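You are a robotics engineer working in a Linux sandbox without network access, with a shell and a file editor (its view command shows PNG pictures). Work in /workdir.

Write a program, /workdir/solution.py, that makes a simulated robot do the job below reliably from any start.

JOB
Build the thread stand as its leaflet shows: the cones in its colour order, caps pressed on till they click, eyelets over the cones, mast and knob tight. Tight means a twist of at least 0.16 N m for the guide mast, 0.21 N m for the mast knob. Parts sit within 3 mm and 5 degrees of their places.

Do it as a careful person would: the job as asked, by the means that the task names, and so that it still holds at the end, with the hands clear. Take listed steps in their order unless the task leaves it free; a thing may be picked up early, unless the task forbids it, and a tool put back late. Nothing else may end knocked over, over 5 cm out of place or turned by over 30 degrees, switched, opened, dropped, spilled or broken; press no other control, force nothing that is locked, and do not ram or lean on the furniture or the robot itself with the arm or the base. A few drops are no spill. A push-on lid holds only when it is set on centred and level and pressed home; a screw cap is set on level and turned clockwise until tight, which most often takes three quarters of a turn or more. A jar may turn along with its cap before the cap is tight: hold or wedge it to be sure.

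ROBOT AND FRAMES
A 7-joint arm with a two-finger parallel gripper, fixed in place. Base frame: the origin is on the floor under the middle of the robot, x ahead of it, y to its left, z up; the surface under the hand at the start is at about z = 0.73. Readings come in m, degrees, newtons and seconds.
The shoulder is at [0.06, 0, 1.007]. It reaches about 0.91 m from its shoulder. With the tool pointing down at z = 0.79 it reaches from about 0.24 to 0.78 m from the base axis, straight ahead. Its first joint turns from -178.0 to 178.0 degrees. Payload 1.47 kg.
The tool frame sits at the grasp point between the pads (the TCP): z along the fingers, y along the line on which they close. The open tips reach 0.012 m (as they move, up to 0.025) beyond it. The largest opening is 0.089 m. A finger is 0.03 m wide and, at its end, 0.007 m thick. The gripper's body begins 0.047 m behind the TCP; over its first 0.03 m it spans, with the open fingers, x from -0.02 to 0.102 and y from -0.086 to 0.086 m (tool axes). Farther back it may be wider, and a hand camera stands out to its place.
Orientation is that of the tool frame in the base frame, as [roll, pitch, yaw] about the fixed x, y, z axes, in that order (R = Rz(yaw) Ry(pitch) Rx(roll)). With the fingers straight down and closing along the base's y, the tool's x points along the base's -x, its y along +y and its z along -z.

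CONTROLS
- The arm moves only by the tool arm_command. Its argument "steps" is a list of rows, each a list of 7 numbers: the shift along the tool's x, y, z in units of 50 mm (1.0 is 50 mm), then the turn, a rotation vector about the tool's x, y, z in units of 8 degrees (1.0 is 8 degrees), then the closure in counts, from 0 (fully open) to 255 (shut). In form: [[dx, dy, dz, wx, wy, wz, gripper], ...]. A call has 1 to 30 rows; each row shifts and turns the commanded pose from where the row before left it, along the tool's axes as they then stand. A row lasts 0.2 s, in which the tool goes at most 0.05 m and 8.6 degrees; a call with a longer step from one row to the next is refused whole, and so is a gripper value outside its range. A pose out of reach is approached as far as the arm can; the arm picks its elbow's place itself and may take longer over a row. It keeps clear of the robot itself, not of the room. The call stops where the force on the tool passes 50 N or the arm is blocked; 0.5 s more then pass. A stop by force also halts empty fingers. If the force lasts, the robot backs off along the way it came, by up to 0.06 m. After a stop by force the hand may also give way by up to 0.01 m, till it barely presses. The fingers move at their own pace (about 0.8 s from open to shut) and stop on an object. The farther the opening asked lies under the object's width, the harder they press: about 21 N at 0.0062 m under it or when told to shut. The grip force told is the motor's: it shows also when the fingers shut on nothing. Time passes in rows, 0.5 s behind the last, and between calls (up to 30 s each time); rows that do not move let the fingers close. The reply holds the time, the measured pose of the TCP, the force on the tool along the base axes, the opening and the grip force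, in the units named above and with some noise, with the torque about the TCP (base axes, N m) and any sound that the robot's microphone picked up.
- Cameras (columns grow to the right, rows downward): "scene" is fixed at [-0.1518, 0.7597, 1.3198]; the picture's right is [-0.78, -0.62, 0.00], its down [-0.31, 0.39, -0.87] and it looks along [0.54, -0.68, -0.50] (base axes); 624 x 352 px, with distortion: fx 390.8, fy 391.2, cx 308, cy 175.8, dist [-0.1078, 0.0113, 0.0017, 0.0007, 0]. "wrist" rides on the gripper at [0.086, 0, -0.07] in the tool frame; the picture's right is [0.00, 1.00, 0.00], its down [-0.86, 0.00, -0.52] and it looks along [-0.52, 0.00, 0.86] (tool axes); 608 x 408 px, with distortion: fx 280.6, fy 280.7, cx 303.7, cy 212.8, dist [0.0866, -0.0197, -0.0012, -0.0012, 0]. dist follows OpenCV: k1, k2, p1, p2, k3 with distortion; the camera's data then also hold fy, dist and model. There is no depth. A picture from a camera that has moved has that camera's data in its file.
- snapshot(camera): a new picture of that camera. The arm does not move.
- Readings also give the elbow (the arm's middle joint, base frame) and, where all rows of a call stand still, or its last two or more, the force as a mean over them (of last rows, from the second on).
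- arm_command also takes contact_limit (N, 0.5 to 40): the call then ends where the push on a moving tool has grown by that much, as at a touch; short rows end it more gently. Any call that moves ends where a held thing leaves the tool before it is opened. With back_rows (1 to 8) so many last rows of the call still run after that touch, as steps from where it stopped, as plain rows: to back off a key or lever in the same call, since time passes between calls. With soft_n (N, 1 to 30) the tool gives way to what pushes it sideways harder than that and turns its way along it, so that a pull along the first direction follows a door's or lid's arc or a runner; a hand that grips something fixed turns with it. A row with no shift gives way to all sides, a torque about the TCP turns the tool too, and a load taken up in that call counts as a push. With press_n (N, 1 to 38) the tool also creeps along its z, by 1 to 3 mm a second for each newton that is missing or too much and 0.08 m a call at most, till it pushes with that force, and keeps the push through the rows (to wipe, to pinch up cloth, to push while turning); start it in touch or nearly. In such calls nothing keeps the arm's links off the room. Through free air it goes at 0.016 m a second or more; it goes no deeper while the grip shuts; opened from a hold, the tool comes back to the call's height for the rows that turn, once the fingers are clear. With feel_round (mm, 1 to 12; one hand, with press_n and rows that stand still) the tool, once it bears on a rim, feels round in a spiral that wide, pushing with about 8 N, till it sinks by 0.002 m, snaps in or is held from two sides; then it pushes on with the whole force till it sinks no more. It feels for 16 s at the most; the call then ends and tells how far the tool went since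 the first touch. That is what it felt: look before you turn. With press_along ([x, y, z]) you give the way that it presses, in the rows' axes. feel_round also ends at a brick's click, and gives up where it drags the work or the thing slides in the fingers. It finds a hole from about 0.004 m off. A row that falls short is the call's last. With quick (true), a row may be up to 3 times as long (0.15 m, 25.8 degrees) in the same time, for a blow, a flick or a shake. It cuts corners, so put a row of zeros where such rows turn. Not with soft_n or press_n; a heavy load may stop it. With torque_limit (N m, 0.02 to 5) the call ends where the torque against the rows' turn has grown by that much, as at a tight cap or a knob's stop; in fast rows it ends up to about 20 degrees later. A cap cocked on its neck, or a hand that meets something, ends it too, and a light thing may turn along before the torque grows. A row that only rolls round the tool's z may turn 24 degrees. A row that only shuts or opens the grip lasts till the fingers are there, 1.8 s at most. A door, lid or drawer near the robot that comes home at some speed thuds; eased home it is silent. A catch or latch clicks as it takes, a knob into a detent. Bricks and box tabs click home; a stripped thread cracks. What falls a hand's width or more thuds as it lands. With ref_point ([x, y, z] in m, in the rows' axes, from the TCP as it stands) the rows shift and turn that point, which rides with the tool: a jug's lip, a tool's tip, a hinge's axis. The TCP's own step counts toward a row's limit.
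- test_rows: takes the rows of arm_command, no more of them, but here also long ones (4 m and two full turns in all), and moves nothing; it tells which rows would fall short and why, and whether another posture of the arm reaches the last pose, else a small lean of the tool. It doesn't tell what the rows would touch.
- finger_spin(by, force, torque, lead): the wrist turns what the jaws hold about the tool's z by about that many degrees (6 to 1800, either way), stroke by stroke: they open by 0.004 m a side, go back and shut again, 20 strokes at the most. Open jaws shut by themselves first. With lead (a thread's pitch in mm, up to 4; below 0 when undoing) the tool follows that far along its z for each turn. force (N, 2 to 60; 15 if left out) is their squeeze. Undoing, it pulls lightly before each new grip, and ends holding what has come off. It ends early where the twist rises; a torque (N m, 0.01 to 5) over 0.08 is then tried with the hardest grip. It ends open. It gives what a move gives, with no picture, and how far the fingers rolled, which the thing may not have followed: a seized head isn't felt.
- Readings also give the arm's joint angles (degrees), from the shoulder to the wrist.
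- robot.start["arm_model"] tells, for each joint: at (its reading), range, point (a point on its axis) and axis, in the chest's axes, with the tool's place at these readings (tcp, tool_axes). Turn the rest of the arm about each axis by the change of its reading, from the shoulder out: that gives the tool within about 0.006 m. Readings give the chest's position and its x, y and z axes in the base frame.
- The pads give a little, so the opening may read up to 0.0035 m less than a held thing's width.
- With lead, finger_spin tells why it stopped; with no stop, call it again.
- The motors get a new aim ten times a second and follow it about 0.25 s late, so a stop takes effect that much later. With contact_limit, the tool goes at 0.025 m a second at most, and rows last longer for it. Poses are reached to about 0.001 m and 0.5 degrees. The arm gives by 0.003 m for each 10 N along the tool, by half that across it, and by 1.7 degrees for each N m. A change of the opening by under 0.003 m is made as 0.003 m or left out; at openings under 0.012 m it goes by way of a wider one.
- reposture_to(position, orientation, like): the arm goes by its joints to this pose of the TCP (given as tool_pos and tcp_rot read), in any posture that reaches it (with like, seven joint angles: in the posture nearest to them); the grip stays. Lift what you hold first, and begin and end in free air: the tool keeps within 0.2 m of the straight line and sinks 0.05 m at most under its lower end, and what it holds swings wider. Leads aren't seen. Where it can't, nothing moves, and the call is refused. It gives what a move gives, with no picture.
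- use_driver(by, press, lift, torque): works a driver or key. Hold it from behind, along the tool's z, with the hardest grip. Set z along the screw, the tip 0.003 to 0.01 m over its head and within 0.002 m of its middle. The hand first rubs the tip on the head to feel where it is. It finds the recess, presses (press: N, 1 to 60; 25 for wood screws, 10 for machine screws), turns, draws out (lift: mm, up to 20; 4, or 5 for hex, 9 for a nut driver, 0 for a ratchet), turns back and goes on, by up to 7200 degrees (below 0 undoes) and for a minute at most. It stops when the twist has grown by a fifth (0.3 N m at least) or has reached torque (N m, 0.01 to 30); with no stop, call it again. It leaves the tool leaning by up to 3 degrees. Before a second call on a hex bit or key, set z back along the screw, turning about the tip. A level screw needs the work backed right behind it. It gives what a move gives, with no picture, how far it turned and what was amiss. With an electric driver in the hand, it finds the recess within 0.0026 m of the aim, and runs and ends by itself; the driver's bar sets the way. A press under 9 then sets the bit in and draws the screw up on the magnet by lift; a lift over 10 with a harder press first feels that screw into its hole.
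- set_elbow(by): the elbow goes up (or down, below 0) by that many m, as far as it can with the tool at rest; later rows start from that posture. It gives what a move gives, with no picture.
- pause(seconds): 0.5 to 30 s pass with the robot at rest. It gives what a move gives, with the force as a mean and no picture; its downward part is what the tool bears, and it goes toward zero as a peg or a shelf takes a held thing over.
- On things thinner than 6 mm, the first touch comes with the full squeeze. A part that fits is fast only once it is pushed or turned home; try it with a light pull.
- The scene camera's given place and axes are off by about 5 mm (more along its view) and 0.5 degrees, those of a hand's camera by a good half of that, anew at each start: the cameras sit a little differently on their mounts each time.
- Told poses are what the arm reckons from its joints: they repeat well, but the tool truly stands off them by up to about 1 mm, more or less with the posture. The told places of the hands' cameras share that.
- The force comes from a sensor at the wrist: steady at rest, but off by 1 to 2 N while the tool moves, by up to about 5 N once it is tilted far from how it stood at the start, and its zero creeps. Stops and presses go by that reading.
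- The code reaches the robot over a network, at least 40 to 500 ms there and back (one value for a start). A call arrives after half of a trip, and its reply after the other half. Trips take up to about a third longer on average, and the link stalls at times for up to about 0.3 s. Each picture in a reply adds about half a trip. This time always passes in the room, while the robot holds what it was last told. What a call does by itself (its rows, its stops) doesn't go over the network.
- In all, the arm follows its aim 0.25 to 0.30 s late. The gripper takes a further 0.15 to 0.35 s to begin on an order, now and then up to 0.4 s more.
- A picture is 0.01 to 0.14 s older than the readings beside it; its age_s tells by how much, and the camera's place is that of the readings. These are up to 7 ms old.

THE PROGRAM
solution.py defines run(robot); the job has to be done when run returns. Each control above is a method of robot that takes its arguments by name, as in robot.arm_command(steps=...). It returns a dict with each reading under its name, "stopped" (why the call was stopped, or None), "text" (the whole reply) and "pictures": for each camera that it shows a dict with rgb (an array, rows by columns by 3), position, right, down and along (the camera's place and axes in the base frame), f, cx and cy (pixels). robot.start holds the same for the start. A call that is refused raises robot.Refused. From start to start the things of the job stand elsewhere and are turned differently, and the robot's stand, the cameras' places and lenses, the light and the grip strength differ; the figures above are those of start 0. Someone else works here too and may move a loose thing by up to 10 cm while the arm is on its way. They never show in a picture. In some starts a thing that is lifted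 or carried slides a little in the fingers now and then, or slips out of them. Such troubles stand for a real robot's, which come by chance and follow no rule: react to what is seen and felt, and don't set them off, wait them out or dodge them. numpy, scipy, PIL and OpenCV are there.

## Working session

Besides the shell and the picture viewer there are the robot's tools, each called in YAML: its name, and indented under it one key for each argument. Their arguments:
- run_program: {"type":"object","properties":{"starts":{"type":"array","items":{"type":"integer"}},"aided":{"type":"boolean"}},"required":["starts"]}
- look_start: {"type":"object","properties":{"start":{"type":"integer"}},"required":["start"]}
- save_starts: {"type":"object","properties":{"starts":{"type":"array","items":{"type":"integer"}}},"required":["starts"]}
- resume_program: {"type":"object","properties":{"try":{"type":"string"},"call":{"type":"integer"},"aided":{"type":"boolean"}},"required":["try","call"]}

Start 0 reads:
t: 0.0
tool_pos: [0.3983, 0.3559, 1.0608]
tcp_rot: [-180.0, 0.0, -179.9]
contact_force: [0.0, 0.0, 0.0]
torque: [0.0, 0.0, 0.0]
opening: 0.0889
grip_force: 0.0
joint angles: [45.0, 2.2, 1.5, 98.9, -0.1, 78.8, -133.6]
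elbow: [0.104, 0.0458, 1.2979]
chest position: [-0.0001, -0.0001, 1.0071]
chest axes: [[1.0, 0.0, 0.0], [0.0, 1.0, 0.0], [0.0, 0.0, 1.0]]
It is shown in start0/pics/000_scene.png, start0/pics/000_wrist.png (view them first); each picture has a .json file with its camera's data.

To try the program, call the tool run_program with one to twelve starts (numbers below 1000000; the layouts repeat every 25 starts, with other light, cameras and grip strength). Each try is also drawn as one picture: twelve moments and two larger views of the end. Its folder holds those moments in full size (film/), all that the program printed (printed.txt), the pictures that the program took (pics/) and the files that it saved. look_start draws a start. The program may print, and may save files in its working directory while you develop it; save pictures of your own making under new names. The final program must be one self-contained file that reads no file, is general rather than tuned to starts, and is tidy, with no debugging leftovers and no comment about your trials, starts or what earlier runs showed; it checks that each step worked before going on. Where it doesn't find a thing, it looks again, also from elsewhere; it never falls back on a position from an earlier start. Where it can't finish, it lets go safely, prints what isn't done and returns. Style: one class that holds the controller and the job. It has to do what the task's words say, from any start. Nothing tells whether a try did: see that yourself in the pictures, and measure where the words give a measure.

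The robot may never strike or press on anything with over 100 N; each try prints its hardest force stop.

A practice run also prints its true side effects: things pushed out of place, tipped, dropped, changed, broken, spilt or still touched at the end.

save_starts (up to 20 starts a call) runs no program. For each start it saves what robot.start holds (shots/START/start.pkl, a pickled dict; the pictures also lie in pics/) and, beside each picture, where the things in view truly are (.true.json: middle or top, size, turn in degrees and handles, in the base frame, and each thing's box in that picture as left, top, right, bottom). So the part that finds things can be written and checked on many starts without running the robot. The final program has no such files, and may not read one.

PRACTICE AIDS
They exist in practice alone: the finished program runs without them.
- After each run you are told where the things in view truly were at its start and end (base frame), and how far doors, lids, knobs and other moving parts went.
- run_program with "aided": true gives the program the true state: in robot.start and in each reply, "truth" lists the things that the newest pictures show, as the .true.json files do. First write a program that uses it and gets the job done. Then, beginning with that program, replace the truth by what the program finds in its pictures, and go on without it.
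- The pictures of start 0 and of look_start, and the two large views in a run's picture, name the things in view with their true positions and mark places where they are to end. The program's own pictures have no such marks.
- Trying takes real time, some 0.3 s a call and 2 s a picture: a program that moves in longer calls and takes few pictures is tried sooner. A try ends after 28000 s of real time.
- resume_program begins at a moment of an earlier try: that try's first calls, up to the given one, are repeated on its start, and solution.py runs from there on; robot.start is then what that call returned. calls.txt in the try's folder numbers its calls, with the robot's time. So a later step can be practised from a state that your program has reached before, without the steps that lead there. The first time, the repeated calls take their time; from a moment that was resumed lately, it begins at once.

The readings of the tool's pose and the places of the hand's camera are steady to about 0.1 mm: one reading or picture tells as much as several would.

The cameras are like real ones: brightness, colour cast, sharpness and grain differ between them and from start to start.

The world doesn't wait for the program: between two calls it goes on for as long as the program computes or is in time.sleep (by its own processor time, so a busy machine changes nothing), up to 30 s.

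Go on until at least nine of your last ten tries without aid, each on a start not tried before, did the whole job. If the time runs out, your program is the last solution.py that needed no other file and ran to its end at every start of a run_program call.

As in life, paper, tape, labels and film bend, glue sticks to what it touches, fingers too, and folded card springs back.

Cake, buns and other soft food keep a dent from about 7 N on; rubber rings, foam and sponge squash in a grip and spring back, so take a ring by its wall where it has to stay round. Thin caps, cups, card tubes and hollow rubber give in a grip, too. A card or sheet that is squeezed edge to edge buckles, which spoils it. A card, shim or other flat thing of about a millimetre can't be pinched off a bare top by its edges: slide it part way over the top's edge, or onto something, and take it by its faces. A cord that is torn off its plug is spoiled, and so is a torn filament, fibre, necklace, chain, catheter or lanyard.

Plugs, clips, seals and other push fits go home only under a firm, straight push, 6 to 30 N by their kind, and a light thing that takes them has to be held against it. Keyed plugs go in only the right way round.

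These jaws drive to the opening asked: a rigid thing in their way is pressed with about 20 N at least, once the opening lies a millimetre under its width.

```bash
cd /workdir && ls -laR . | head -50 && cat start0/pics/*.json && nproc && free -g && python3 -c "import cv2, scipy, numpy; print(cv2.__version__, scipy.__version__, numpy.__version__)"
```

```text
.:
total 16
drwxr-xr-x  4 agent agent 4096 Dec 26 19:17 .
drwxr-xr-x 22 root  root  4096 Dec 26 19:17 ..
drwxr-xr-x  2 agent agent 4096 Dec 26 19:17 pics
drwxr-xr-x  3 agent agent 4096 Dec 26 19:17 start0

./pics:
total 8
drwxr-xr-x 2 agent agent 4096 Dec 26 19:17 .
drwxr-xr-x 4 agent agent 4096 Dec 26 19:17 ..

./start0:
total 12
drwxr-xr-x 3 agent agent 4096 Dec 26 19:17 .
drwxr-xr-x 4 agent agent 4096 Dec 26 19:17 ..
drwxr-xr-x 2 agent agent 4096 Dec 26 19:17 pics

./start0/pics:
total 704
drwxr-xr-x 2 agent agent   4096 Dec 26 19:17 .
drwxr-xr-x 3 agent agent   4096 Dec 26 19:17 ..
-rw-r--r-- 1 agent agent    277 Jan  1  1970 000_scene.json
-rw-r--r-- 1 agent agent 322833 Jan  1  1970 000_scene.png
-rw-r--r-- 1 agent agent    275 Jan  1  1970 000_wrist.json
-rw-r--r-- 1 agent agent 378733 Jan  1  1970 000_wrist.png
{"position": [-0.1518, 0.7597, 1.3198], "right": [-0.7814, -0.6241, 0.0], "down": [-0.3109, 0.3892, -0.8671], "along": [0.5411, -0.6775, -0.4982], "f": 390.8, "cx": 308.0, "cy": 175.8, "fy": 391.2, "dist": [-0.1078, 0.0113, 0.0017, 0.0007, 0], "model": "radial", "age_s": 0.07}{"position": [0.3125, 0.3553, 1.1312], "right": [-0.0033, 1.0, 0.0009], "down": [0.8562, 0.0023, 0.5168], "along": [0.5168, 0.0025, -0.8562], "f": 280.6, "cx": 303.7, "cy": 212.8, "fy": 280.7, "dist": [0.0866, -0.0197, -0.0012, -0.0012, 0], "model": "radial", "age_s": 0.076}2
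               total        used        free      shared  buff/cache   available
Mem:               3           0           3           0           0           3
Swap:              0           0           0
4.12.0 1.16.1 2.3.5
```

View /workdir/start0/pics/000_scene.png

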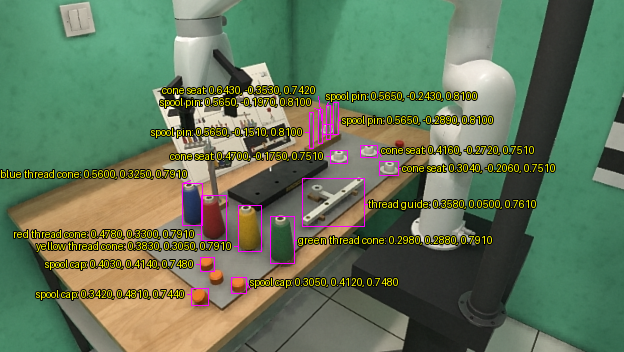

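View /workdir/start0/pics/000_wrist.png

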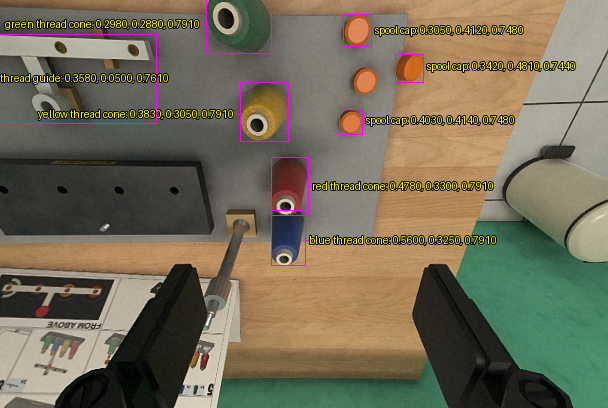

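save_starts:
  starts: [0,1,2,3,4,5,6,7,8,9,10,11]

```text
shots/0: start.pkl, pics/000_scene.true.json, pics/000_wrist.true.json
shots/1: start.pkl, pics/000_scene.true.json, pics/000_wrist.true.json
shots/2: start.pkl, pics/000_scene.true.json, pics/000_wrist.true.json
shots/3: start.pkl, pics/000_scene.true.json, pics/000_wrist.true.json
shots/4: start.pkl, pics/000_scene.true.json, pics/000_wrist.true.json
shots/5: start.pkl, pics/000_scene.true.json, pics/000_wrist.true.json
shots/6: start.pkl, pics/000_scene.true.json, pics/000_wrist.true.json
shots/7: start.pkl, pics/000_scene.true.json, pics/000_wrist.true.json
shots/8: start.pkl, pics/000_scene.true.json, pics/000_wrist.true.json
shots/9: start.pkl, pics/000_scene.true.json, pics/000_wrist.true.json
shots/10: start.pkl, pics/000_scene.true.json, pics/000_wrist.true.json
shots/11: start.pkl, pics/000_scene.true.json, pics/000_wrist.true.json
```

look_start:
  start: 1

```text
t: 0.0
tool_pos: [0.057, 0.4303, 1.0688]
tcp_rot: [-180.0, 0.0, -179.9]
contact_force: [0.0, 0.0, 0.0]
torque: [0.0, 0.0, 0.0]
opening: 0.0888
grip_force: 0.1
joint angles: [89.6, -9.5, 0.8, 110.5, 0.1, 79.0, -89.8]
elbow: [0.0588, 0.0028, 1.3049]
chest position: [-0.0, -0.0001, 1.007]
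chest axes: [[1.0, 0.0, 0.0], [0.0, 1.0, 0.0], [0.0, 0.0, 1.0]]
pictures: runs/002_start1/pics/000_scene.png, runs/002_start1/pics/000_wrist.png
```

```bash
cd /workdir && cat shots/0/pics/000_scene.true.json; echo; cat shots/0/pics/000_wrist.true.json; echo; python3 -c "
import pickle
d=pickle.load(open('shots/0/start.pkl','rb'))
for k,v in d.items():
    if k=='pictures':
        for c,p in v.items():
            print(c,{a:(b if a!='rgb' else b.shape) for a,b in p.items()})
    else: print(k,v)
"; ls -R runs shots/0
```

```text
{"time_s": 0.0, "things": [{"name": "spool pin", "centre": [0.565, -0.151, 0.81], "size": [0.012, 0.012, 0.142], "yaw": -90.0, "tilt": 0, "foot_top_z": [0.739, 0.881], "box": [309, 112, 313, 148]}, {"name": "cone seat", "centre": [0.47, -0.175, 0.751], "size": [0.056, 0.056, 0.024], "yaw": -90.0, "tilt": 0, "foot_top_z": [0.739, 0.763], "box": [330, 150, 347, 163]}, {"name": "red thread cone", "centre": [0.478, 0.33, 0.791], "size": [0.054, 0.054, 0.104], "yaw": 125.0, "tilt": 0, "foot_top_z": [0.739, 0.843], "box": [201, 195, 226, 240]}, {"name": "spool pin", "centre": [0.565, -0.197, 0.81], "size": [0.012, 0.012, 0.142], "yaw": -90.0, "tilt": 0, "foot_top_z": [0.739, 0.881], "box": [318, 109, 322, 143]}, {"name": "cone seat", "centre": [0.416, -0.272, 0.751], "size": [0.056, 0.056, 0.024], "yaw": 50.0, "tilt": 0, "foot_top_z": [0.739, 0.763], "box": [360, 145, 377, 157]}, {"name": "yellow thread cone", "centre": [0.383, 0.305, 0.791], "size": [0.054, 0.054, 0.104], "yaw": -105.0, "tilt": 0, "foot_top_z": [0.739, 0.843], "box": [238, 205, 261, 251]}, {"name": "spool pin", "centre": [0.565, -0.243, 0.81], "size": [0.012, 0.012, 0.142], "yaw": -90.0, "tilt": 0, "foot_top_z": [0.739, 0.881], "box": [326, 105, 330, 139]}, {"name": "cone seat", "centre":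 [0.304, -0.206, 0.751], "size": [0.056, 0.056, 0.024], "yaw": -39.0, "tilt": 0, "foot_top_z": [0.739, 0.763], "box": [379, 161, 398, 175]}, {"name": "blue thread cone", "centre": [0.56, 0.325, 0.791], "size": [0.054, 0.054, 0.104], "yaw": -90.0, "tilt": 0, "foot_top_z": [0.739, 0.843], "box": [182, 183, 202, 225]}, {"name": "spool pin", "centre": [0.565, -0.289, 0.81], "size": [0.012, 0.012, 0.142], "yaw": -90.0, "tilt": 0, "foot_top_z": [0.739, 0.881], "box": [333, 102, 338, 134]}, {"name": "cone seat", "centre": [0.643, -0.353, 0.742], "size": [0.056, 0.056, 0.024], "yaw": 85.0, "tilt": 0, "foot_top_z": [0.73, 0.754], "box": [322, 124, 333, 134]}, {"name": "green thread cone", "centre": [0.298, 0.288, 0.791], "size": [0.054, 0.054, 0.104], "yaw": 5.0, "tilt": 0, "foot_top_z": [0.739, 0.843], "box": [270, 216, 294, 263]}, {"name": "thread guide", "centre": [0.358, 0.05, 0.761], "size": [0.256, 0.083, 0.02], "yaw": -90.0, "tilt": 0, "foot_top_z": [0.751, 0.771], "box": [302, 178, 364, 226]}, {"name": "spool cap", "centre": [0.342, 0.481, 0.744], "size": [0.028, 0.028, 0.018], "yaw": 133.0, "tilt": 25, "foot_top_z": [0.727, 0.761], "box": [191, 288, 208, 305]}, {"name": "spool cap", "centre": [0.403, 0.414, 0.748], "size": [0.028, 0.028, 0.018], "yaw": 8.0, "tilt": 0, "foot_top_z": [0.739, 0.757], "box": [200, 257, 214, 271]}, {"name": "spool cap", "centre": [0.305, 0.412, 0.748], "size": [0.028, 0.028, 0.018], "yaw": -52.0, "tilt": 0, "foot_top_z": [0.739, 0.757], "box": [231, 277, 246, 293]}]}
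{"time_s": 0.0, "things": [{"name": "spool pin", "centre": [0.565, -0.151, 0.81], "size": [0.012, 0.012, 0.142], "yaw": -90.0, "tilt": 0, "foot_top_z": [0.739, 0.881]}, {"name": "cone seat", "centre": [0.47, -0.175, 0.751], "size": [0.056, 0.056, 0.024], "yaw": -90.0, "tilt": 0, "foot_top_z": [0.739, 0.763]}, {"name": "red thread cone", "centre": [0.478, 0.33, 0.791], "size": [0.054, 0.054, 0.104], "yaw": 125.0, "tilt": 0, "foot_top_z": [0.739, 0.843], "box": [271, 157, 308, 215]}, {"name": "spool pin", "centre": [0.565, -0.197, 0.81], "size": [0.012, 0.012, 0.142], "yaw": -90.0, "tilt": 0, "foot_top_z": [0.739, 0.881]}, {"name": "cone seat", "centre": [0.416, -0.272, 0.751], "size": [0.056, 0.056, 0.024], "yaw": 50.0, "tilt": 0, "foot_top_z": [0.739, 0.763]}, {"name": "yellow thread cone", "centre": [0.383, 0.305, 0.791], "size": [0.054, 0.054, 0.104], "yaw": -105.0, "tilt": 0, "foot_top_z": [0.739, 0.843], "box": [240, 82, 288, 141]}, {"name": "spool pin", "centre": [0.565, -0.243, 0.81], "size": [0.012, 0.012, 0.142], "yaw": -90.0, "tilt": 0, "foot_top_z": [0.739, 0.881]}, {"name": "cone seat", "centre": [0.304, -0.206, 0.751], "size": [0.056, 0.056, 0.024], "yaw": -39.0, "tilt": 0, "foot_top_z": [0.739, 0.763]}, {"name": "blue thread cone", "centre": [0.56, 0.325, 0.791], "size": [0.054, 0.054, 0.104], "yaw": -90.0, "tilt": 0, "foot_top_z": [0.739, 0.843], "box": [271, 210, 305, 265]}, {"name": "spool pin", "centre": [0.565, -0.289, 0.81], "size": [0.012, 0.012, 0.142], "yaw": -90.0, "tilt": 0, "foot_top_z": [0.739, 0.881]}, {"name": "cone seat", "centre": [0.643, -0.353, 0.742], "size": [0.056, 0.056, 0.024], "yaw": 85.0, "tilt": 0, "foot_top_z": [0.73, 0.754]}, {"name": "green thread cone", "centre": [0.298, 0.288, 0.791], "size": [0.054, 0.054, 0.104], "yaw": 5.0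, "tilt": 0, "foot_top_z": [0.739, 0.843], "box": [206, -3, 271, 53]}, {"name": "thread guide", "centre": [0.358, 0.05, 0.761], "size": [0.256, 0.083, 0.02], "yaw": -90.0, "tilt": 0, "foot_top_z": [0.751, 0.771], "box": [-29, 34, 156, 123]}, {"name": "spool cap", "centre": [0.342, 0.481, 0.744], "size": [0.028, 0.028, 0.018], "yaw": 133.0, "tilt": 25, "foot_top_z": [0.727, 0.761], "box": [395, 54, 423, 82]}, {"name": "spool cap", "centre": [0.403, 0.414, 0.748], "size": [0.028, 0.028, 0.018], "yaw": 8.0, "tilt": 0, "foot_top_z": [0.739, 0.757], "box": [339, 109, 362, 134]}, {"name": "spool cap", "centre": [0.305, 0.412, 0.748], "size": [0.028, 0.028, 0.018], "yaw": -52.0, "tilt": 0, "foot_top_z": [0.739, 0.757], "box": [343, 14, 371, 46]}]}
stopped None
text t: 0.0
tool_pos: [0.3983, 0.3559, 1.0608]
tcp_rot: [-180.0, 0.0, -179.9]
contact_force: [0.0, 0.0, 0.0]
torque: [0.0, 0.0, 0.0]
opening: 0.0889
grip_force: 0.0
joint angles: [45.0, 2.2, 1.5, 98.9, -0.1, 78.8, -133.6]
elbow: [0.104, 0.0458, 1.2979]
chest position: [-0.0001, -0.0001, 1.0071]
chest axes: [[1.0, 0.0, 0.0], [0.0, 1.0, 0.0], [0.0, 0.0, 1.0]]
t 0.0
tool_pos [0.3983, 0.3559, 1.0608]
tcp_rot [-180.0, 0.0, -179.9]
contact_force [0.0, 0.0, 0.0]
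torque [0.0, 0.0, 0.0]
opening 0.0889
grip_force 0.0
joint angles [45.0, 2.2, 1.5, 98.9, -0.1, 78.8, -133.6]
elbow [0.104, 0.0458, 1.2979]
chest position [-0.0001, -0.0001, 1.0071]
chest axes [[1.0, 0.0, 0.0], [0.0, 1.0, 0.0], [0.0, 0.0, 1.0]]
scene {'position': array([-0.1518,  0.7597,  1.3198]), 'right': array([-0.7814, -0.6241,  0.    ]), 'down': array([-0.3109,  0.3892, -0.8671]), 'along': array([ 0.5411, -0.6775, -0.4982]), 'f': 390.8, 'cx': 308.0, 'cy': 175.8, 'fy': 391.2, 'dist': array([-0.1078,  0.0113,  0.0017,  0.0007,  0.    ]), 'model': 'radial', 'age_s': 0.07, 'rgb': (352, 624, 3)}
wrist {'position': array([0.3125, 0.3553, 1.1312]), 'right': array([-3.3e-03,  1.0e+00,  9.0e-04]), 'down': array([0.8562, 0.0023, 0.5168]), 'along': array([ 0.5168,  0.0025, -0.8562]), 'f': 280.6, 'cx': 303.7, 'cy': 212.8, 'fy': 280.7, 'dist': array([ 0.0866, -0.0197, -0.0012, -0.0012,  0.    ]), 'model': 'radial', 'age_s': 0.076, 'rgb': (408, 608, 3)}
arm_model {'at': [44.99, 2.24, 1.49, 98.9, -0.07, 78.83, -133.61], 'range': [[-175.0, 175.0], [-116.0, 118.0], [-175.0, 175.0], [-3.0, 181.0], [-175.0, 175.0], [-95.0, 178.0], [-175.0, 175.0]], 'point': [[0.06, 0.0, 0.0], [0.06, 0.0, 0.0], [0.0681, 0.0081, 0.2928], [0.1042, 0.0461, 0.2907], [0.3459, 0.3007, 0.3006], [0.3459, 0.3007, 0.3006], [0.3983, 0.3558, 0.2036]], 'axis': [[0.0, 0.0, 1.0], [-0.707, 0.7072, 0.0], [0.0277, 0.0276, 0.9992], [-0.7252, 0.6886, 0.001], [0.6755, 0.7116, -0.1932], [-0.7253, 0.6884, -0.0002], [0.0005, 0.0003, -1.0]], 'slides': [False, False, False, False, False, False, False], 'tcp': [0.3984, 0.3559, 0.0538], 'tool_axes': [[-1.0, -0.0018, -0.0005], [-0.0018, 1.0, 0.0003], [0.0005, 0.0003, -1.0]]}
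runs:
002_start1

runs/002_start1:
pics

runs/002_start1/pics:
000_scene.json
000_scene.png
000_wrist.json
000_wrist.png

shots/0:
pics
start.pkl

shots/0/pics:
000_scene.json
000_scene.png
000_scene.true.json
000_wrist.json
000_wrist.png
000_wrist.true.json
```

View /workdir/runs/002_start1/pics/000_scene.png

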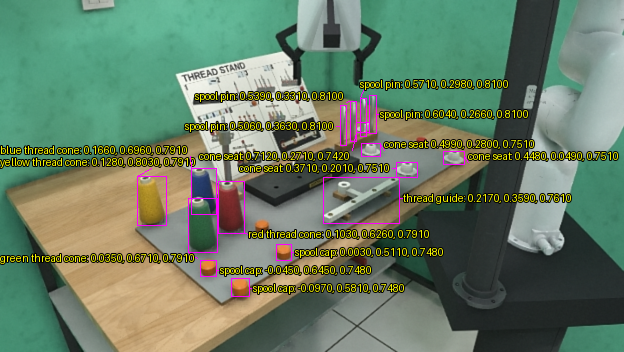

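View /workdir/runs/002_start1/pics/000_wrist.png

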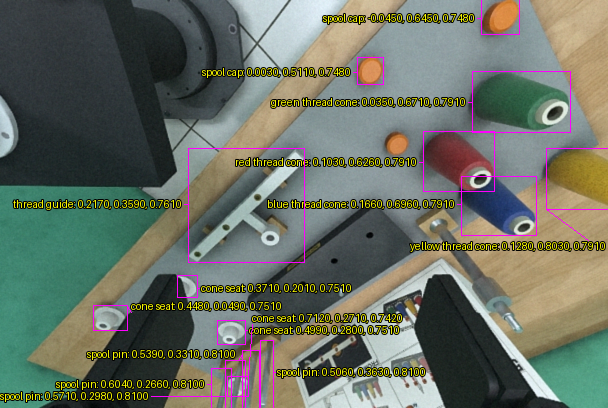

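```bash
cd /workdir && mkdir -p v && python3 -c "
import cv2, numpy as np
ims=[cv2.imread(f'shots/{i}/pics/000_scene.png') for i in range(12)]
print([i.shape for i in ims])
ims=[cv2.resize(i,(624,352)) for i in ims]
cv2.imwrite('v/sc.png',np.vstack([np.hstack(ims[i*3:i*3+3]) for i in range(4)]))
ims=[cv2.imread(f'shots/{i}/pics/000_wrist.png') for i in range(12)]
print([i.shape for i in ims])
ims=[cv2.resize(i,(608,408)) for i in ims]
cv2.imwrite('v/wr.png',np.vstack([np.hstack(ims[i*3:i*3+3]) for i in range(4)]))
"
```

```text
[(352, 624, 3), (352, 624, 3), (352, 624, 3), (352, 624, 3), (352, 624, 3), (352, 624, 3), (352, 624, 3), (352, 624, 3), (352, 624, 3), (352, 624, 3), (352, 624, 3), (352, 624, 3)]
[(408, 608, 3), (408, 608, 3), (408, 608, 3), (408, 608, 3), (408, 608, 3), (408, 608, 3), (408, 608, 3), (408, 608, 3), (408, 608, 3), (408, 608, 3), (408, 608, 3), (408, 608, 3)]
```

View /workdir/v/sc.png

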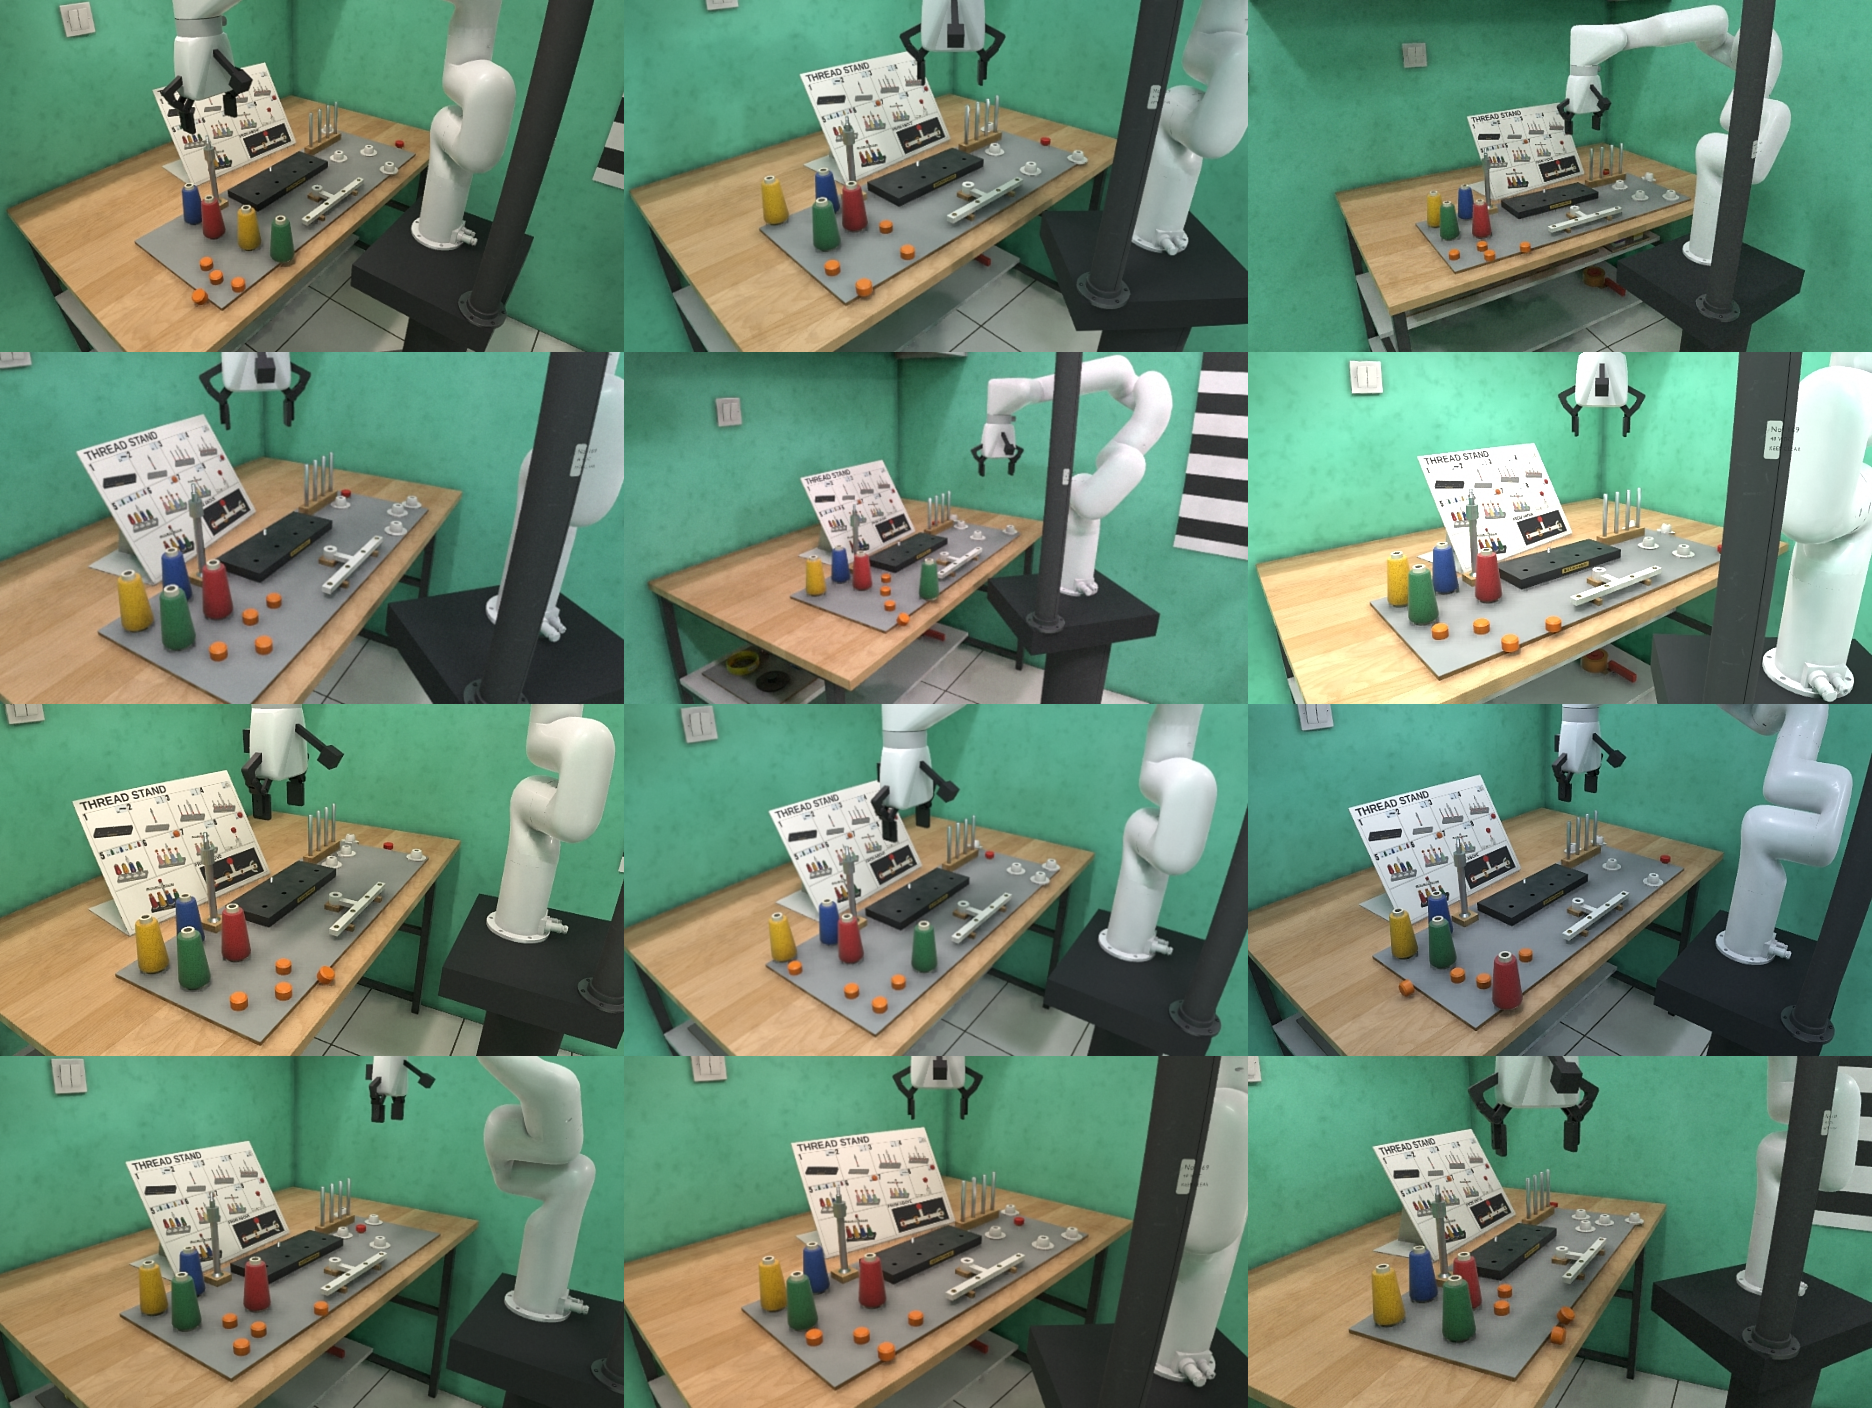

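View /workdir/v/wr.png

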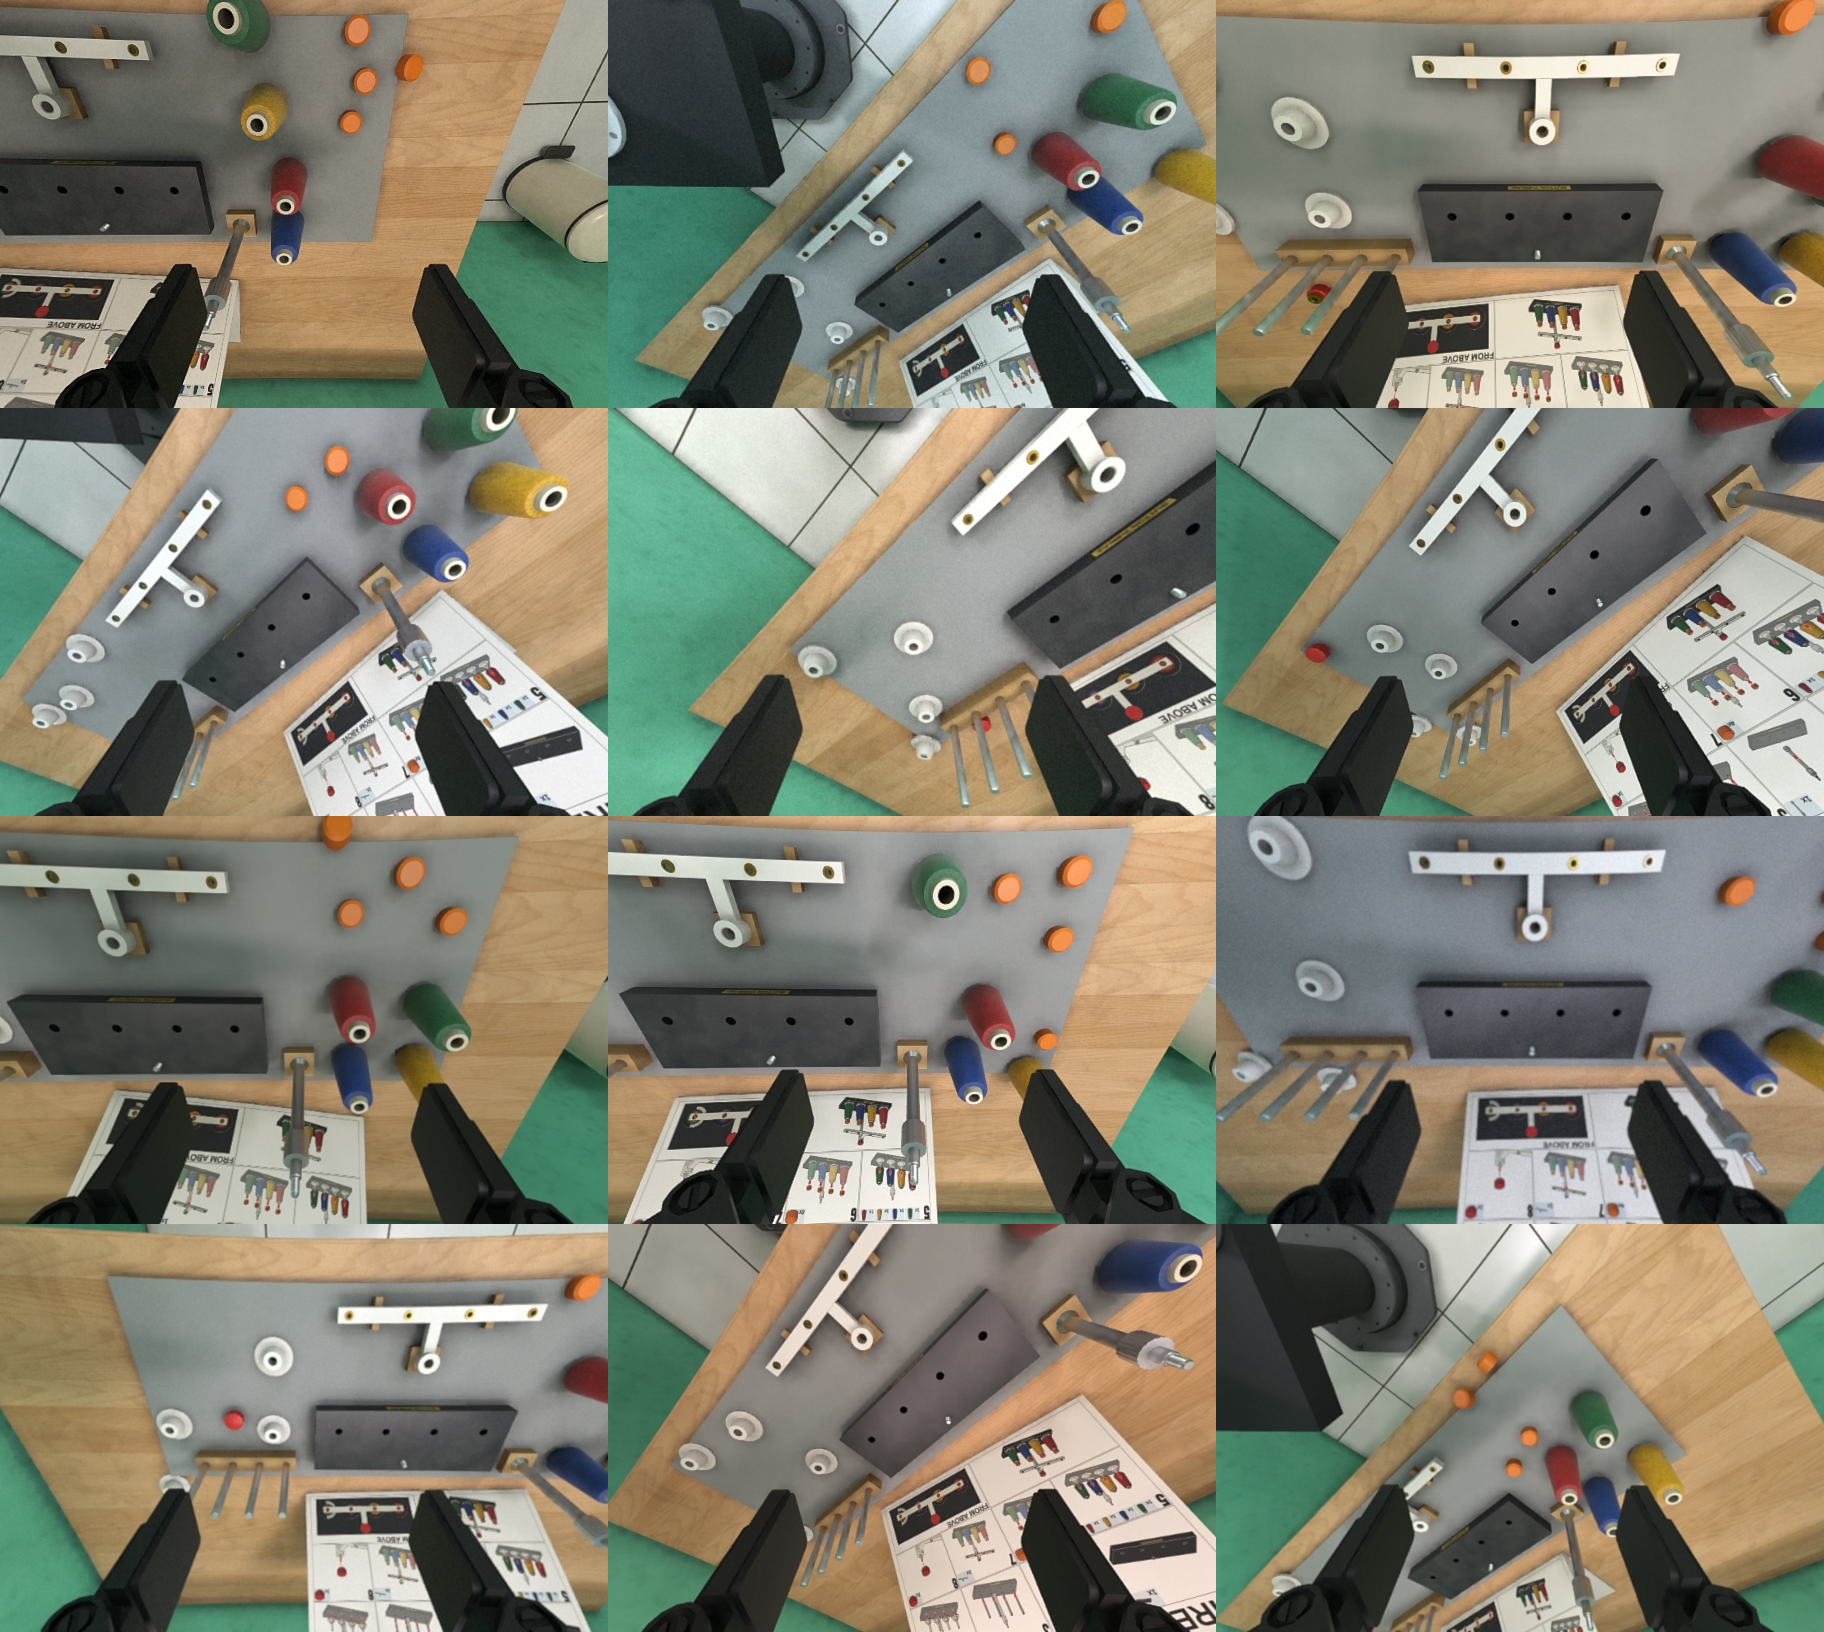

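save_starts:
  starts: [12,13,14,15,16,17,18,19,20,21,22,23,24,25,26,27,28]

```text
shots/12: start.pkl, pics/000_scene.true.json, pics/000_wrist.true.json
shots/13: start.pkl, pics/000_scene.true.json, pics/000_wrist.true.json
shots/14: start.pkl, pics/000_scene.true.json, pics/000_wrist.true.json
shots/15: start.pkl, pics/000_scene.true.json, pics/000_wrist.true.json
shots/16: start.pkl, pics/000_scene.true.json, pics/000_wrist.true.json
shots/17: start.pkl, pics/000_scene.true.json, pics/000_wrist.true.json
shots/18: start.pkl, pics/000_scene.true.json, pics/000_wrist.true.json
shots/19: start.pkl, pics/000_scene.true.json, pics/000_wrist.true.json
shots/20: start.pkl, pics/000_scene.true.json, pics/000_wrist.true.json
shots/21: start.pkl, pics/000_scene.true.json, pics/000_wrist.true.json
shots/22: start.pkl, pics/000_scene.true.json, pics/000_wrist.true.json
shots/23: start.pkl, pics/000_scene.true.json, pics/000_wrist.true.json
shots/24: start.pkl, pics/000_scene.true.json, pics/000_wrist.true.json
shots/25: start.pkl, pics/000_scene.true.json, pics/000_wrist.true.json
shots/26: start.pkl, pics/000_scene.true.json, pics/000_wrist.true.json
shots/27: start.pkl, pics/000_scene.true.json, pics/000_wrist.true.json
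shots/28: start.pkl, pics/000_scene.true.json, pics/000_wrist.true.json
```

```bash
cd /workdir && python3 -c "
import json,pickle,numpy as np
for i in range(29):
    d=pickle.load(open(f'shots/{i}/start.pkl','rb'))
    T={}
    for c in ('scene','wrist'):
        t=json.load(open(f'shots/{i}/pics/000_{c}.true.json'))['things']
        T[c]=t
    t=T['scene']
    names=sorted(set(x['name'] for x in t+T['wrist']))
    g=[x for x in t if x['name']=='thread guide']
    print(i,d['tool_pos'],d['tcp_rot'],len(t),len(T['wrist']),g[0]['centre'] if g else None,g[0]['yaw'] if g else None,[ (x['name'],x['tilt']) for x in t if x['tilt']>0], d['pictures']['scene']['position'], d['joint angles'])
print(names)
"
```

```text
0 [0.3983, 0.3559, 1.0608] [-180.0, 0.0, -179.9] 16 16 [0.358, 0.05, 0.761] -90.0 [('spool cap', 25)] [-0.1518  0.7597  1.3198] [45.0, 2.2, 1.5, 98.9, -0.1, 78.8, -133.6]
1 [0.057, 0.4303, 1.0688] [-180.0, 0.0, -179.9] 16 16 [0.217, 0.359, 0.761] -45.0 [] [-0.6829  0.4653  1.2498] [89.6, -9.5, 0.8, 110.5, 0.1, 79.0, -89.8]
2 [0.4391, 0.1243, 1.0112] [-180.0, 0.0, 180.0] 16 16 [0.407, 0.15, 0.761] -90.0 [('cone seat', 12)] [-0.5456  0.8678  1.2923] [92.9, -36.7, -59.6, 123.3, -31.7, 79.1, -134.4]
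3 [0.2468, 0.4292, 1.0689] [180.0, 0.0, 180.0] 16 16 [0.324, 0.253, 0.761] -45.0 [] [-0.451   0.5256  1.1989] [65.9, -2.2, 0.6, 102.6, 0.0, 79.6, -113.5]
4 [0.3651, 0.1267, 1.0095] [-180.0, 0.0, 180.0] 16 16 [0.288, 0.288, 0.761] -45.0 [('cone seat', 16), ('spool cap', 31)] [-0.9088  0.6314  1.2465] [70.7, -38.3, -37.8, 135.8, -22.9, 77.2, -135.4]
5 [0.3997, 0.3124, 1.063] [-180.0, 0.0, -180.0] 16 16 [0.359, 0.288, 0.761] -45.0 [('cone seat', 10), ('cone seat', 11)] [-0.5113  0.3225  1.1135] [41.5, -3.6, 1.0, 105.2, 0.0, 78.3, -137.5]
6 [0.4365, 0.3072, 1.0197] [180.0, 0.0, 179.9] 16 16 [0.408, 0.1, 0.761] -90.0 [('cone seat', 12), ('spool cap', 28)] [0.0447 0.8826 1.1915] [37.1, 1.6, 2.2, 106.4, 0.0, 72.1, -140.6]
7 [0.4421, 0.2996, 1.0202] [180.0, 0.0, -179.8] 16 16 [0.407, 0.1, 0.761] -90.0 [('cone seat', 16)] [-0.0407  0.8688  1.2734] [34.8, 1.5, 3.3, 106.5, -0.1, 72.1, -142.1]
8 [0.4549, 0.0853, 1.0313] [-180.0, 0.0, -180.0] 16 16 [0.407, 0.1, 0.761] -90.0 [('cone seat', 10), ('cone seat', 15), ('spool cap', 90)] [-0.094   0.8616  1.273 ] [93.7, -41.7, -61.1, 118.9, -35.8, 85.4, -136.5]
9 [0.4572, -0.0725, 1.0874] [-180.0, 0.0, -179.9] 16 16 [0.457, 0.1, 0.761] -90.0 [] [-0.04    0.8801  1.1616] [-97.2, -43.7, 58.4, 109.4, 36.3, 95.8, 136.6]
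10 [0.3808, 0.3746, 1.0882] [180.0, 0.1, 180.0] 16 16 [0.359, 0.288, 0.761] -45.0 [] [-0.5026  0.4089  1.1867] [49.1, 3.0, 0.3, 93.5, -0.1, 83.5, -130.5]
11 [0.0256, 0.5192, 1.0543] [180.0, 0.0, 180.0] 16 16 [0.324, 0.324, 0.761] -45.0 [('spool cap', 90)] [-0.5092  0.7155  1.1325] [93.7, 8.1, 0.1, 92.8, 0.0, 79.1, -86.2]
12 [0.1923, 0.4317, 1.0475] [-180.0, 0.0, -180.0] 16 16 [0.359, 0.288, 0.761] -45.0 [('cone seat', 12), ('spool cap', 25)] [-0.8092  0.7547  1.148 ] [70.6, -5.4, 2.2, 109.7, 0.2, 75.7, -107.2]
13 [0.4575, -0.0726, 0.996] [-180.0, 0.0, 180.0] 16 16 [0.407, 0.1, 0.761] -90.0 [('cone seat', 10), ('spool cap', 26)] [0.0877 0.8612 1.2317] [-97.4, -50.2, 64.7, 122.8, 44.1, 86.0, 132.3]
14 [0.4356, 0.1348, 1.0005] [-180.0, 0.0, 180.0] 16 16 [0.358, 0.05, 0.761] -90.0 [('cone seat', 11), ('cone seat', 10), ('cone seat', 10), ('spool cap', 26)] [-0.2187  0.6762  1.2482] [94.2, -36.2, -60.4, 124.8, -31.8, 77.2, -133.0]
15 [0.411, 0.2128, 1.0698] [-180.0, 0.0, -180.0] 16 16 [0.288, 0.359, 0.761] -45.0 [] [-0.4916  0.7129  1.2593] [57.6, -14.6, -23.0, 113.9, -5.7, 79.6, -143.6]
16 [0.4601, 0.0476, 0.9989] [-179.9, 0.0, 180.0] 16 16 [0.359, 0.288, 0.761] -45.0 [('cone seat', 10), ('spool cap', 23)] [-0.5497  0.3693  1.1992] [89.8, -44.8, -63.9, 123.3, -39.7, 82.5, -139.3]
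17 [0.2485, -0.3997, 1.0245] [179.9, 0.0, -180.0] 16 16 [0.394, -0.182, 0.761] -135.0 [('spool cap', 24)] [0.9195 0.5585 1.1537] [-63.5, -7.0, -1.2, 115.1, -0.1, 71.9, 115.4]
18 [0.3819, 0.0881, 1.0903] [-179.9, 0.1, 179.8] 16 16 [0.359, 0.288, 0.761] -45.0 [('cone seat', 11), ('spool cap', 180)] [-0.5603  0.5544  1.0968] [82.0, -45.2, -42.7, 121.1, -29.0, 94.7, -133.4]
19 [0.4383, 0.3048, 1.0102] [-179.9, 0.0, -180.0] 16 16 [0.288, 0.359, 0.761] -45.0 [('cone seat', 16), ('spool cap', 28)] [-0.5601  0.4227  1.3084] [34.6, 1.7, 4.4, 107.8, -0.2, 70.6, -141.0]
20 [0.4708, 0.2524, 0.9965] [-179.9, 0.1, -180.0] 16 16 [0.288, 0.359, 0.761] -45.0 [('cone seat', 15)] [-0.7946  0.9672  1.1568] [22.8, 1.3, 8.9, 110.6, -0.3, 68.1, -148.2]
21 [0.4041, -0.2249, 1.0699] [-180.0, -0.1, 180.0] 16 16 [0.358, 0.0, 0.761] -90.0 [('cone seat', 10)] [0.4491 0.8587 1.173 ] [-40.4, -13.3, 6.4, 113.9, 1.4, 79.3, 145.5]
22 [0.3682, 0.3869, 1.0777] [180.0, 0.0, -180.0] 16 16 [0.408, 0.1, 0.761] -90.0 [('cone seat', 10), ('cone seat', 19), ('spool cap', 33)] [-0.033   0.8711  1.1547] [50.6, 3.1, 0.9, 95.1, -0.1, 81.7, -128.5]
23 [0.4138, 0.2064, 1.0358] [180.0, 0.0, 180.0] 16 16 [0.288, 0.288, 0.761] -45.0 [('cone seat', 10)] [-0.6406  0.4914  1.068 ] [60.1, -15.1, -26.4, 119.6, -7.0, 74.2, -143.7]
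24 [0.4576, 0.0688, 1.0252] [-180.0, -0.1, 179.9] 16 16 [0.357, 0.1, 0.761] -90.0 [('cone seat', 11)] [-0.1352  0.8766  1.0825] [92.3, -43.2, -61.7, 119.7, -37.2, 85.5, -137.7]
25 [0.46, -0.0519, 1.0] [-180.0, 0.0, -179.9] 16 16 [0.358, 0.05, 0.761] -90.0 [('spool cap', 25)] [-0.1099  0.8656  1.1195] [-95.1, -51.3, 64.2, 122.3, 44.7, 87.3, 134.5]
26 [0.2333, 0.4395, 1.049] [180.0, 0.0, -180.0] 16 16 [0.217, 0.359, 0.761] -45.0 [] [-0.6529  0.625   1.2336] [67.5, -1.4, 1.0, 105.0, 0.0, 76.4, -111.5]
27 [0.4127, -0.209, 1.0217] [-180.0, 0.0, 180.0] 16 16 [0.407, 0.15, 0.761] -90.0 [('cone seat', 12)] [-0.3383  1.1081  1.2117] [-41.0, -13.3, 9.4, 121.7, 2.2, 71.5, 147.4]
28 [0.4981, -0.0332, 1.043] [-179.9, 0.0, 180.0] 16 16 [0.324, 0.253, 0.761] -45.0 [] [-0.7763  0.5154  1.3689] [84.8, -37.0, -68.6, 110.8, -34.3, 85.5, -156.0]
['blue thread cone', 'cone seat', 'green thread cone', 'red thread cone', 'spool cap', 'spool pin', 'thread guide', 'yellow thread cone']
```

```bash
cd /workdir && cat > solution.py <<'EOF'
import numpy as np, json, os, pickle
from scipy.spatial.transform import Rotation as Rot

def pose(r):
    return np.array(r['tool_pos']), Rot.from_euler('xyz', r['tcp_rot'], degrees=True).as_matrix()
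def down(yaw, pitch=0):
    return (Rot.from_euler('z', yaw, degrees=True)*Rot.from_euler('y', pitch, degrees=True)).as_matrix() @ np.diag([-1,1,-1.])

class C:
    def __init__(s, robot):
        s.robot=robot; s.r=robot.start; s.g=0
    def move(s, p, R, step=0.04):
        p0,R0=pose(s.r)
        rv=Rot.from_matrix(R0.T@R).as_rotvec()
        n=int(max(1,np.ceil(np.linalg.norm(p-p0)/step),np.ceil(np.degrees(np.linalg.norm(rv))/7.5)))
        rows=[];Rk=R0
        for k in range(n):
            rows.append(list(Rk.T@(np.array(p)-p0)/n/0.05)+list(np.degrees(rv)/n/8)+[s.g])
            Rk=Rk@Rot.from_rotvec(rv/n).as_matrix()
        for i in range(0,n,30):
            s.r=s.robot.arm_command(steps=[[float(v) for v in r] for r in rows[i:i+30]])
        print(p, s.r['text'], list(s.r.keys()), list(s.r.get('pictures',{}).keys()))
    def snap(s):
        r=s.robot.snapshot(camera='wrist'); print(r['text'], r.keys()); return r

def run(robot):
    print(os.getcwd(), os.path.exists('/workdir/solution.py'), [x for x in dir(robot) if x[0]!='_'])
    print(robot.start.get('truth'))
    c=C(robot)
    c.move([0.42,0.05,1.08],down(0)); r=c.snap(); print(r.get('truth'))
    c.g=255
    for p,pi in (([0.58,0.13,1.02],-5),([0.58,0.0,1.02],-5),([0.64,0.13,1.02],-20),([0.64,0.0,1.02],-20),([0.68,0.13,0.98],-25),([0.68,0.0,0.98],-25)):
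        c.move(np.array(p),down(0,pi)); c.snap()
    c.move([0.42,0.05,1.08],down(0))
EOF
```

```text
(no output)
```

```bash
cd /workdir && python3 -c "
import cv2, numpy as np
a=cv2.imread('shots/6/pics/000_scene.png')[50:250,60:300]
b=cv2.imread('shots/3/pics/000_scene.png')[50:250,60:300]
cv2.imwrite('v/a.png',cv2.resize(np.hstack([a,b]),None,fx=4,fy=4,interpolation=cv2.INTER_CUBIC))
"
```

```text
(no output)
```

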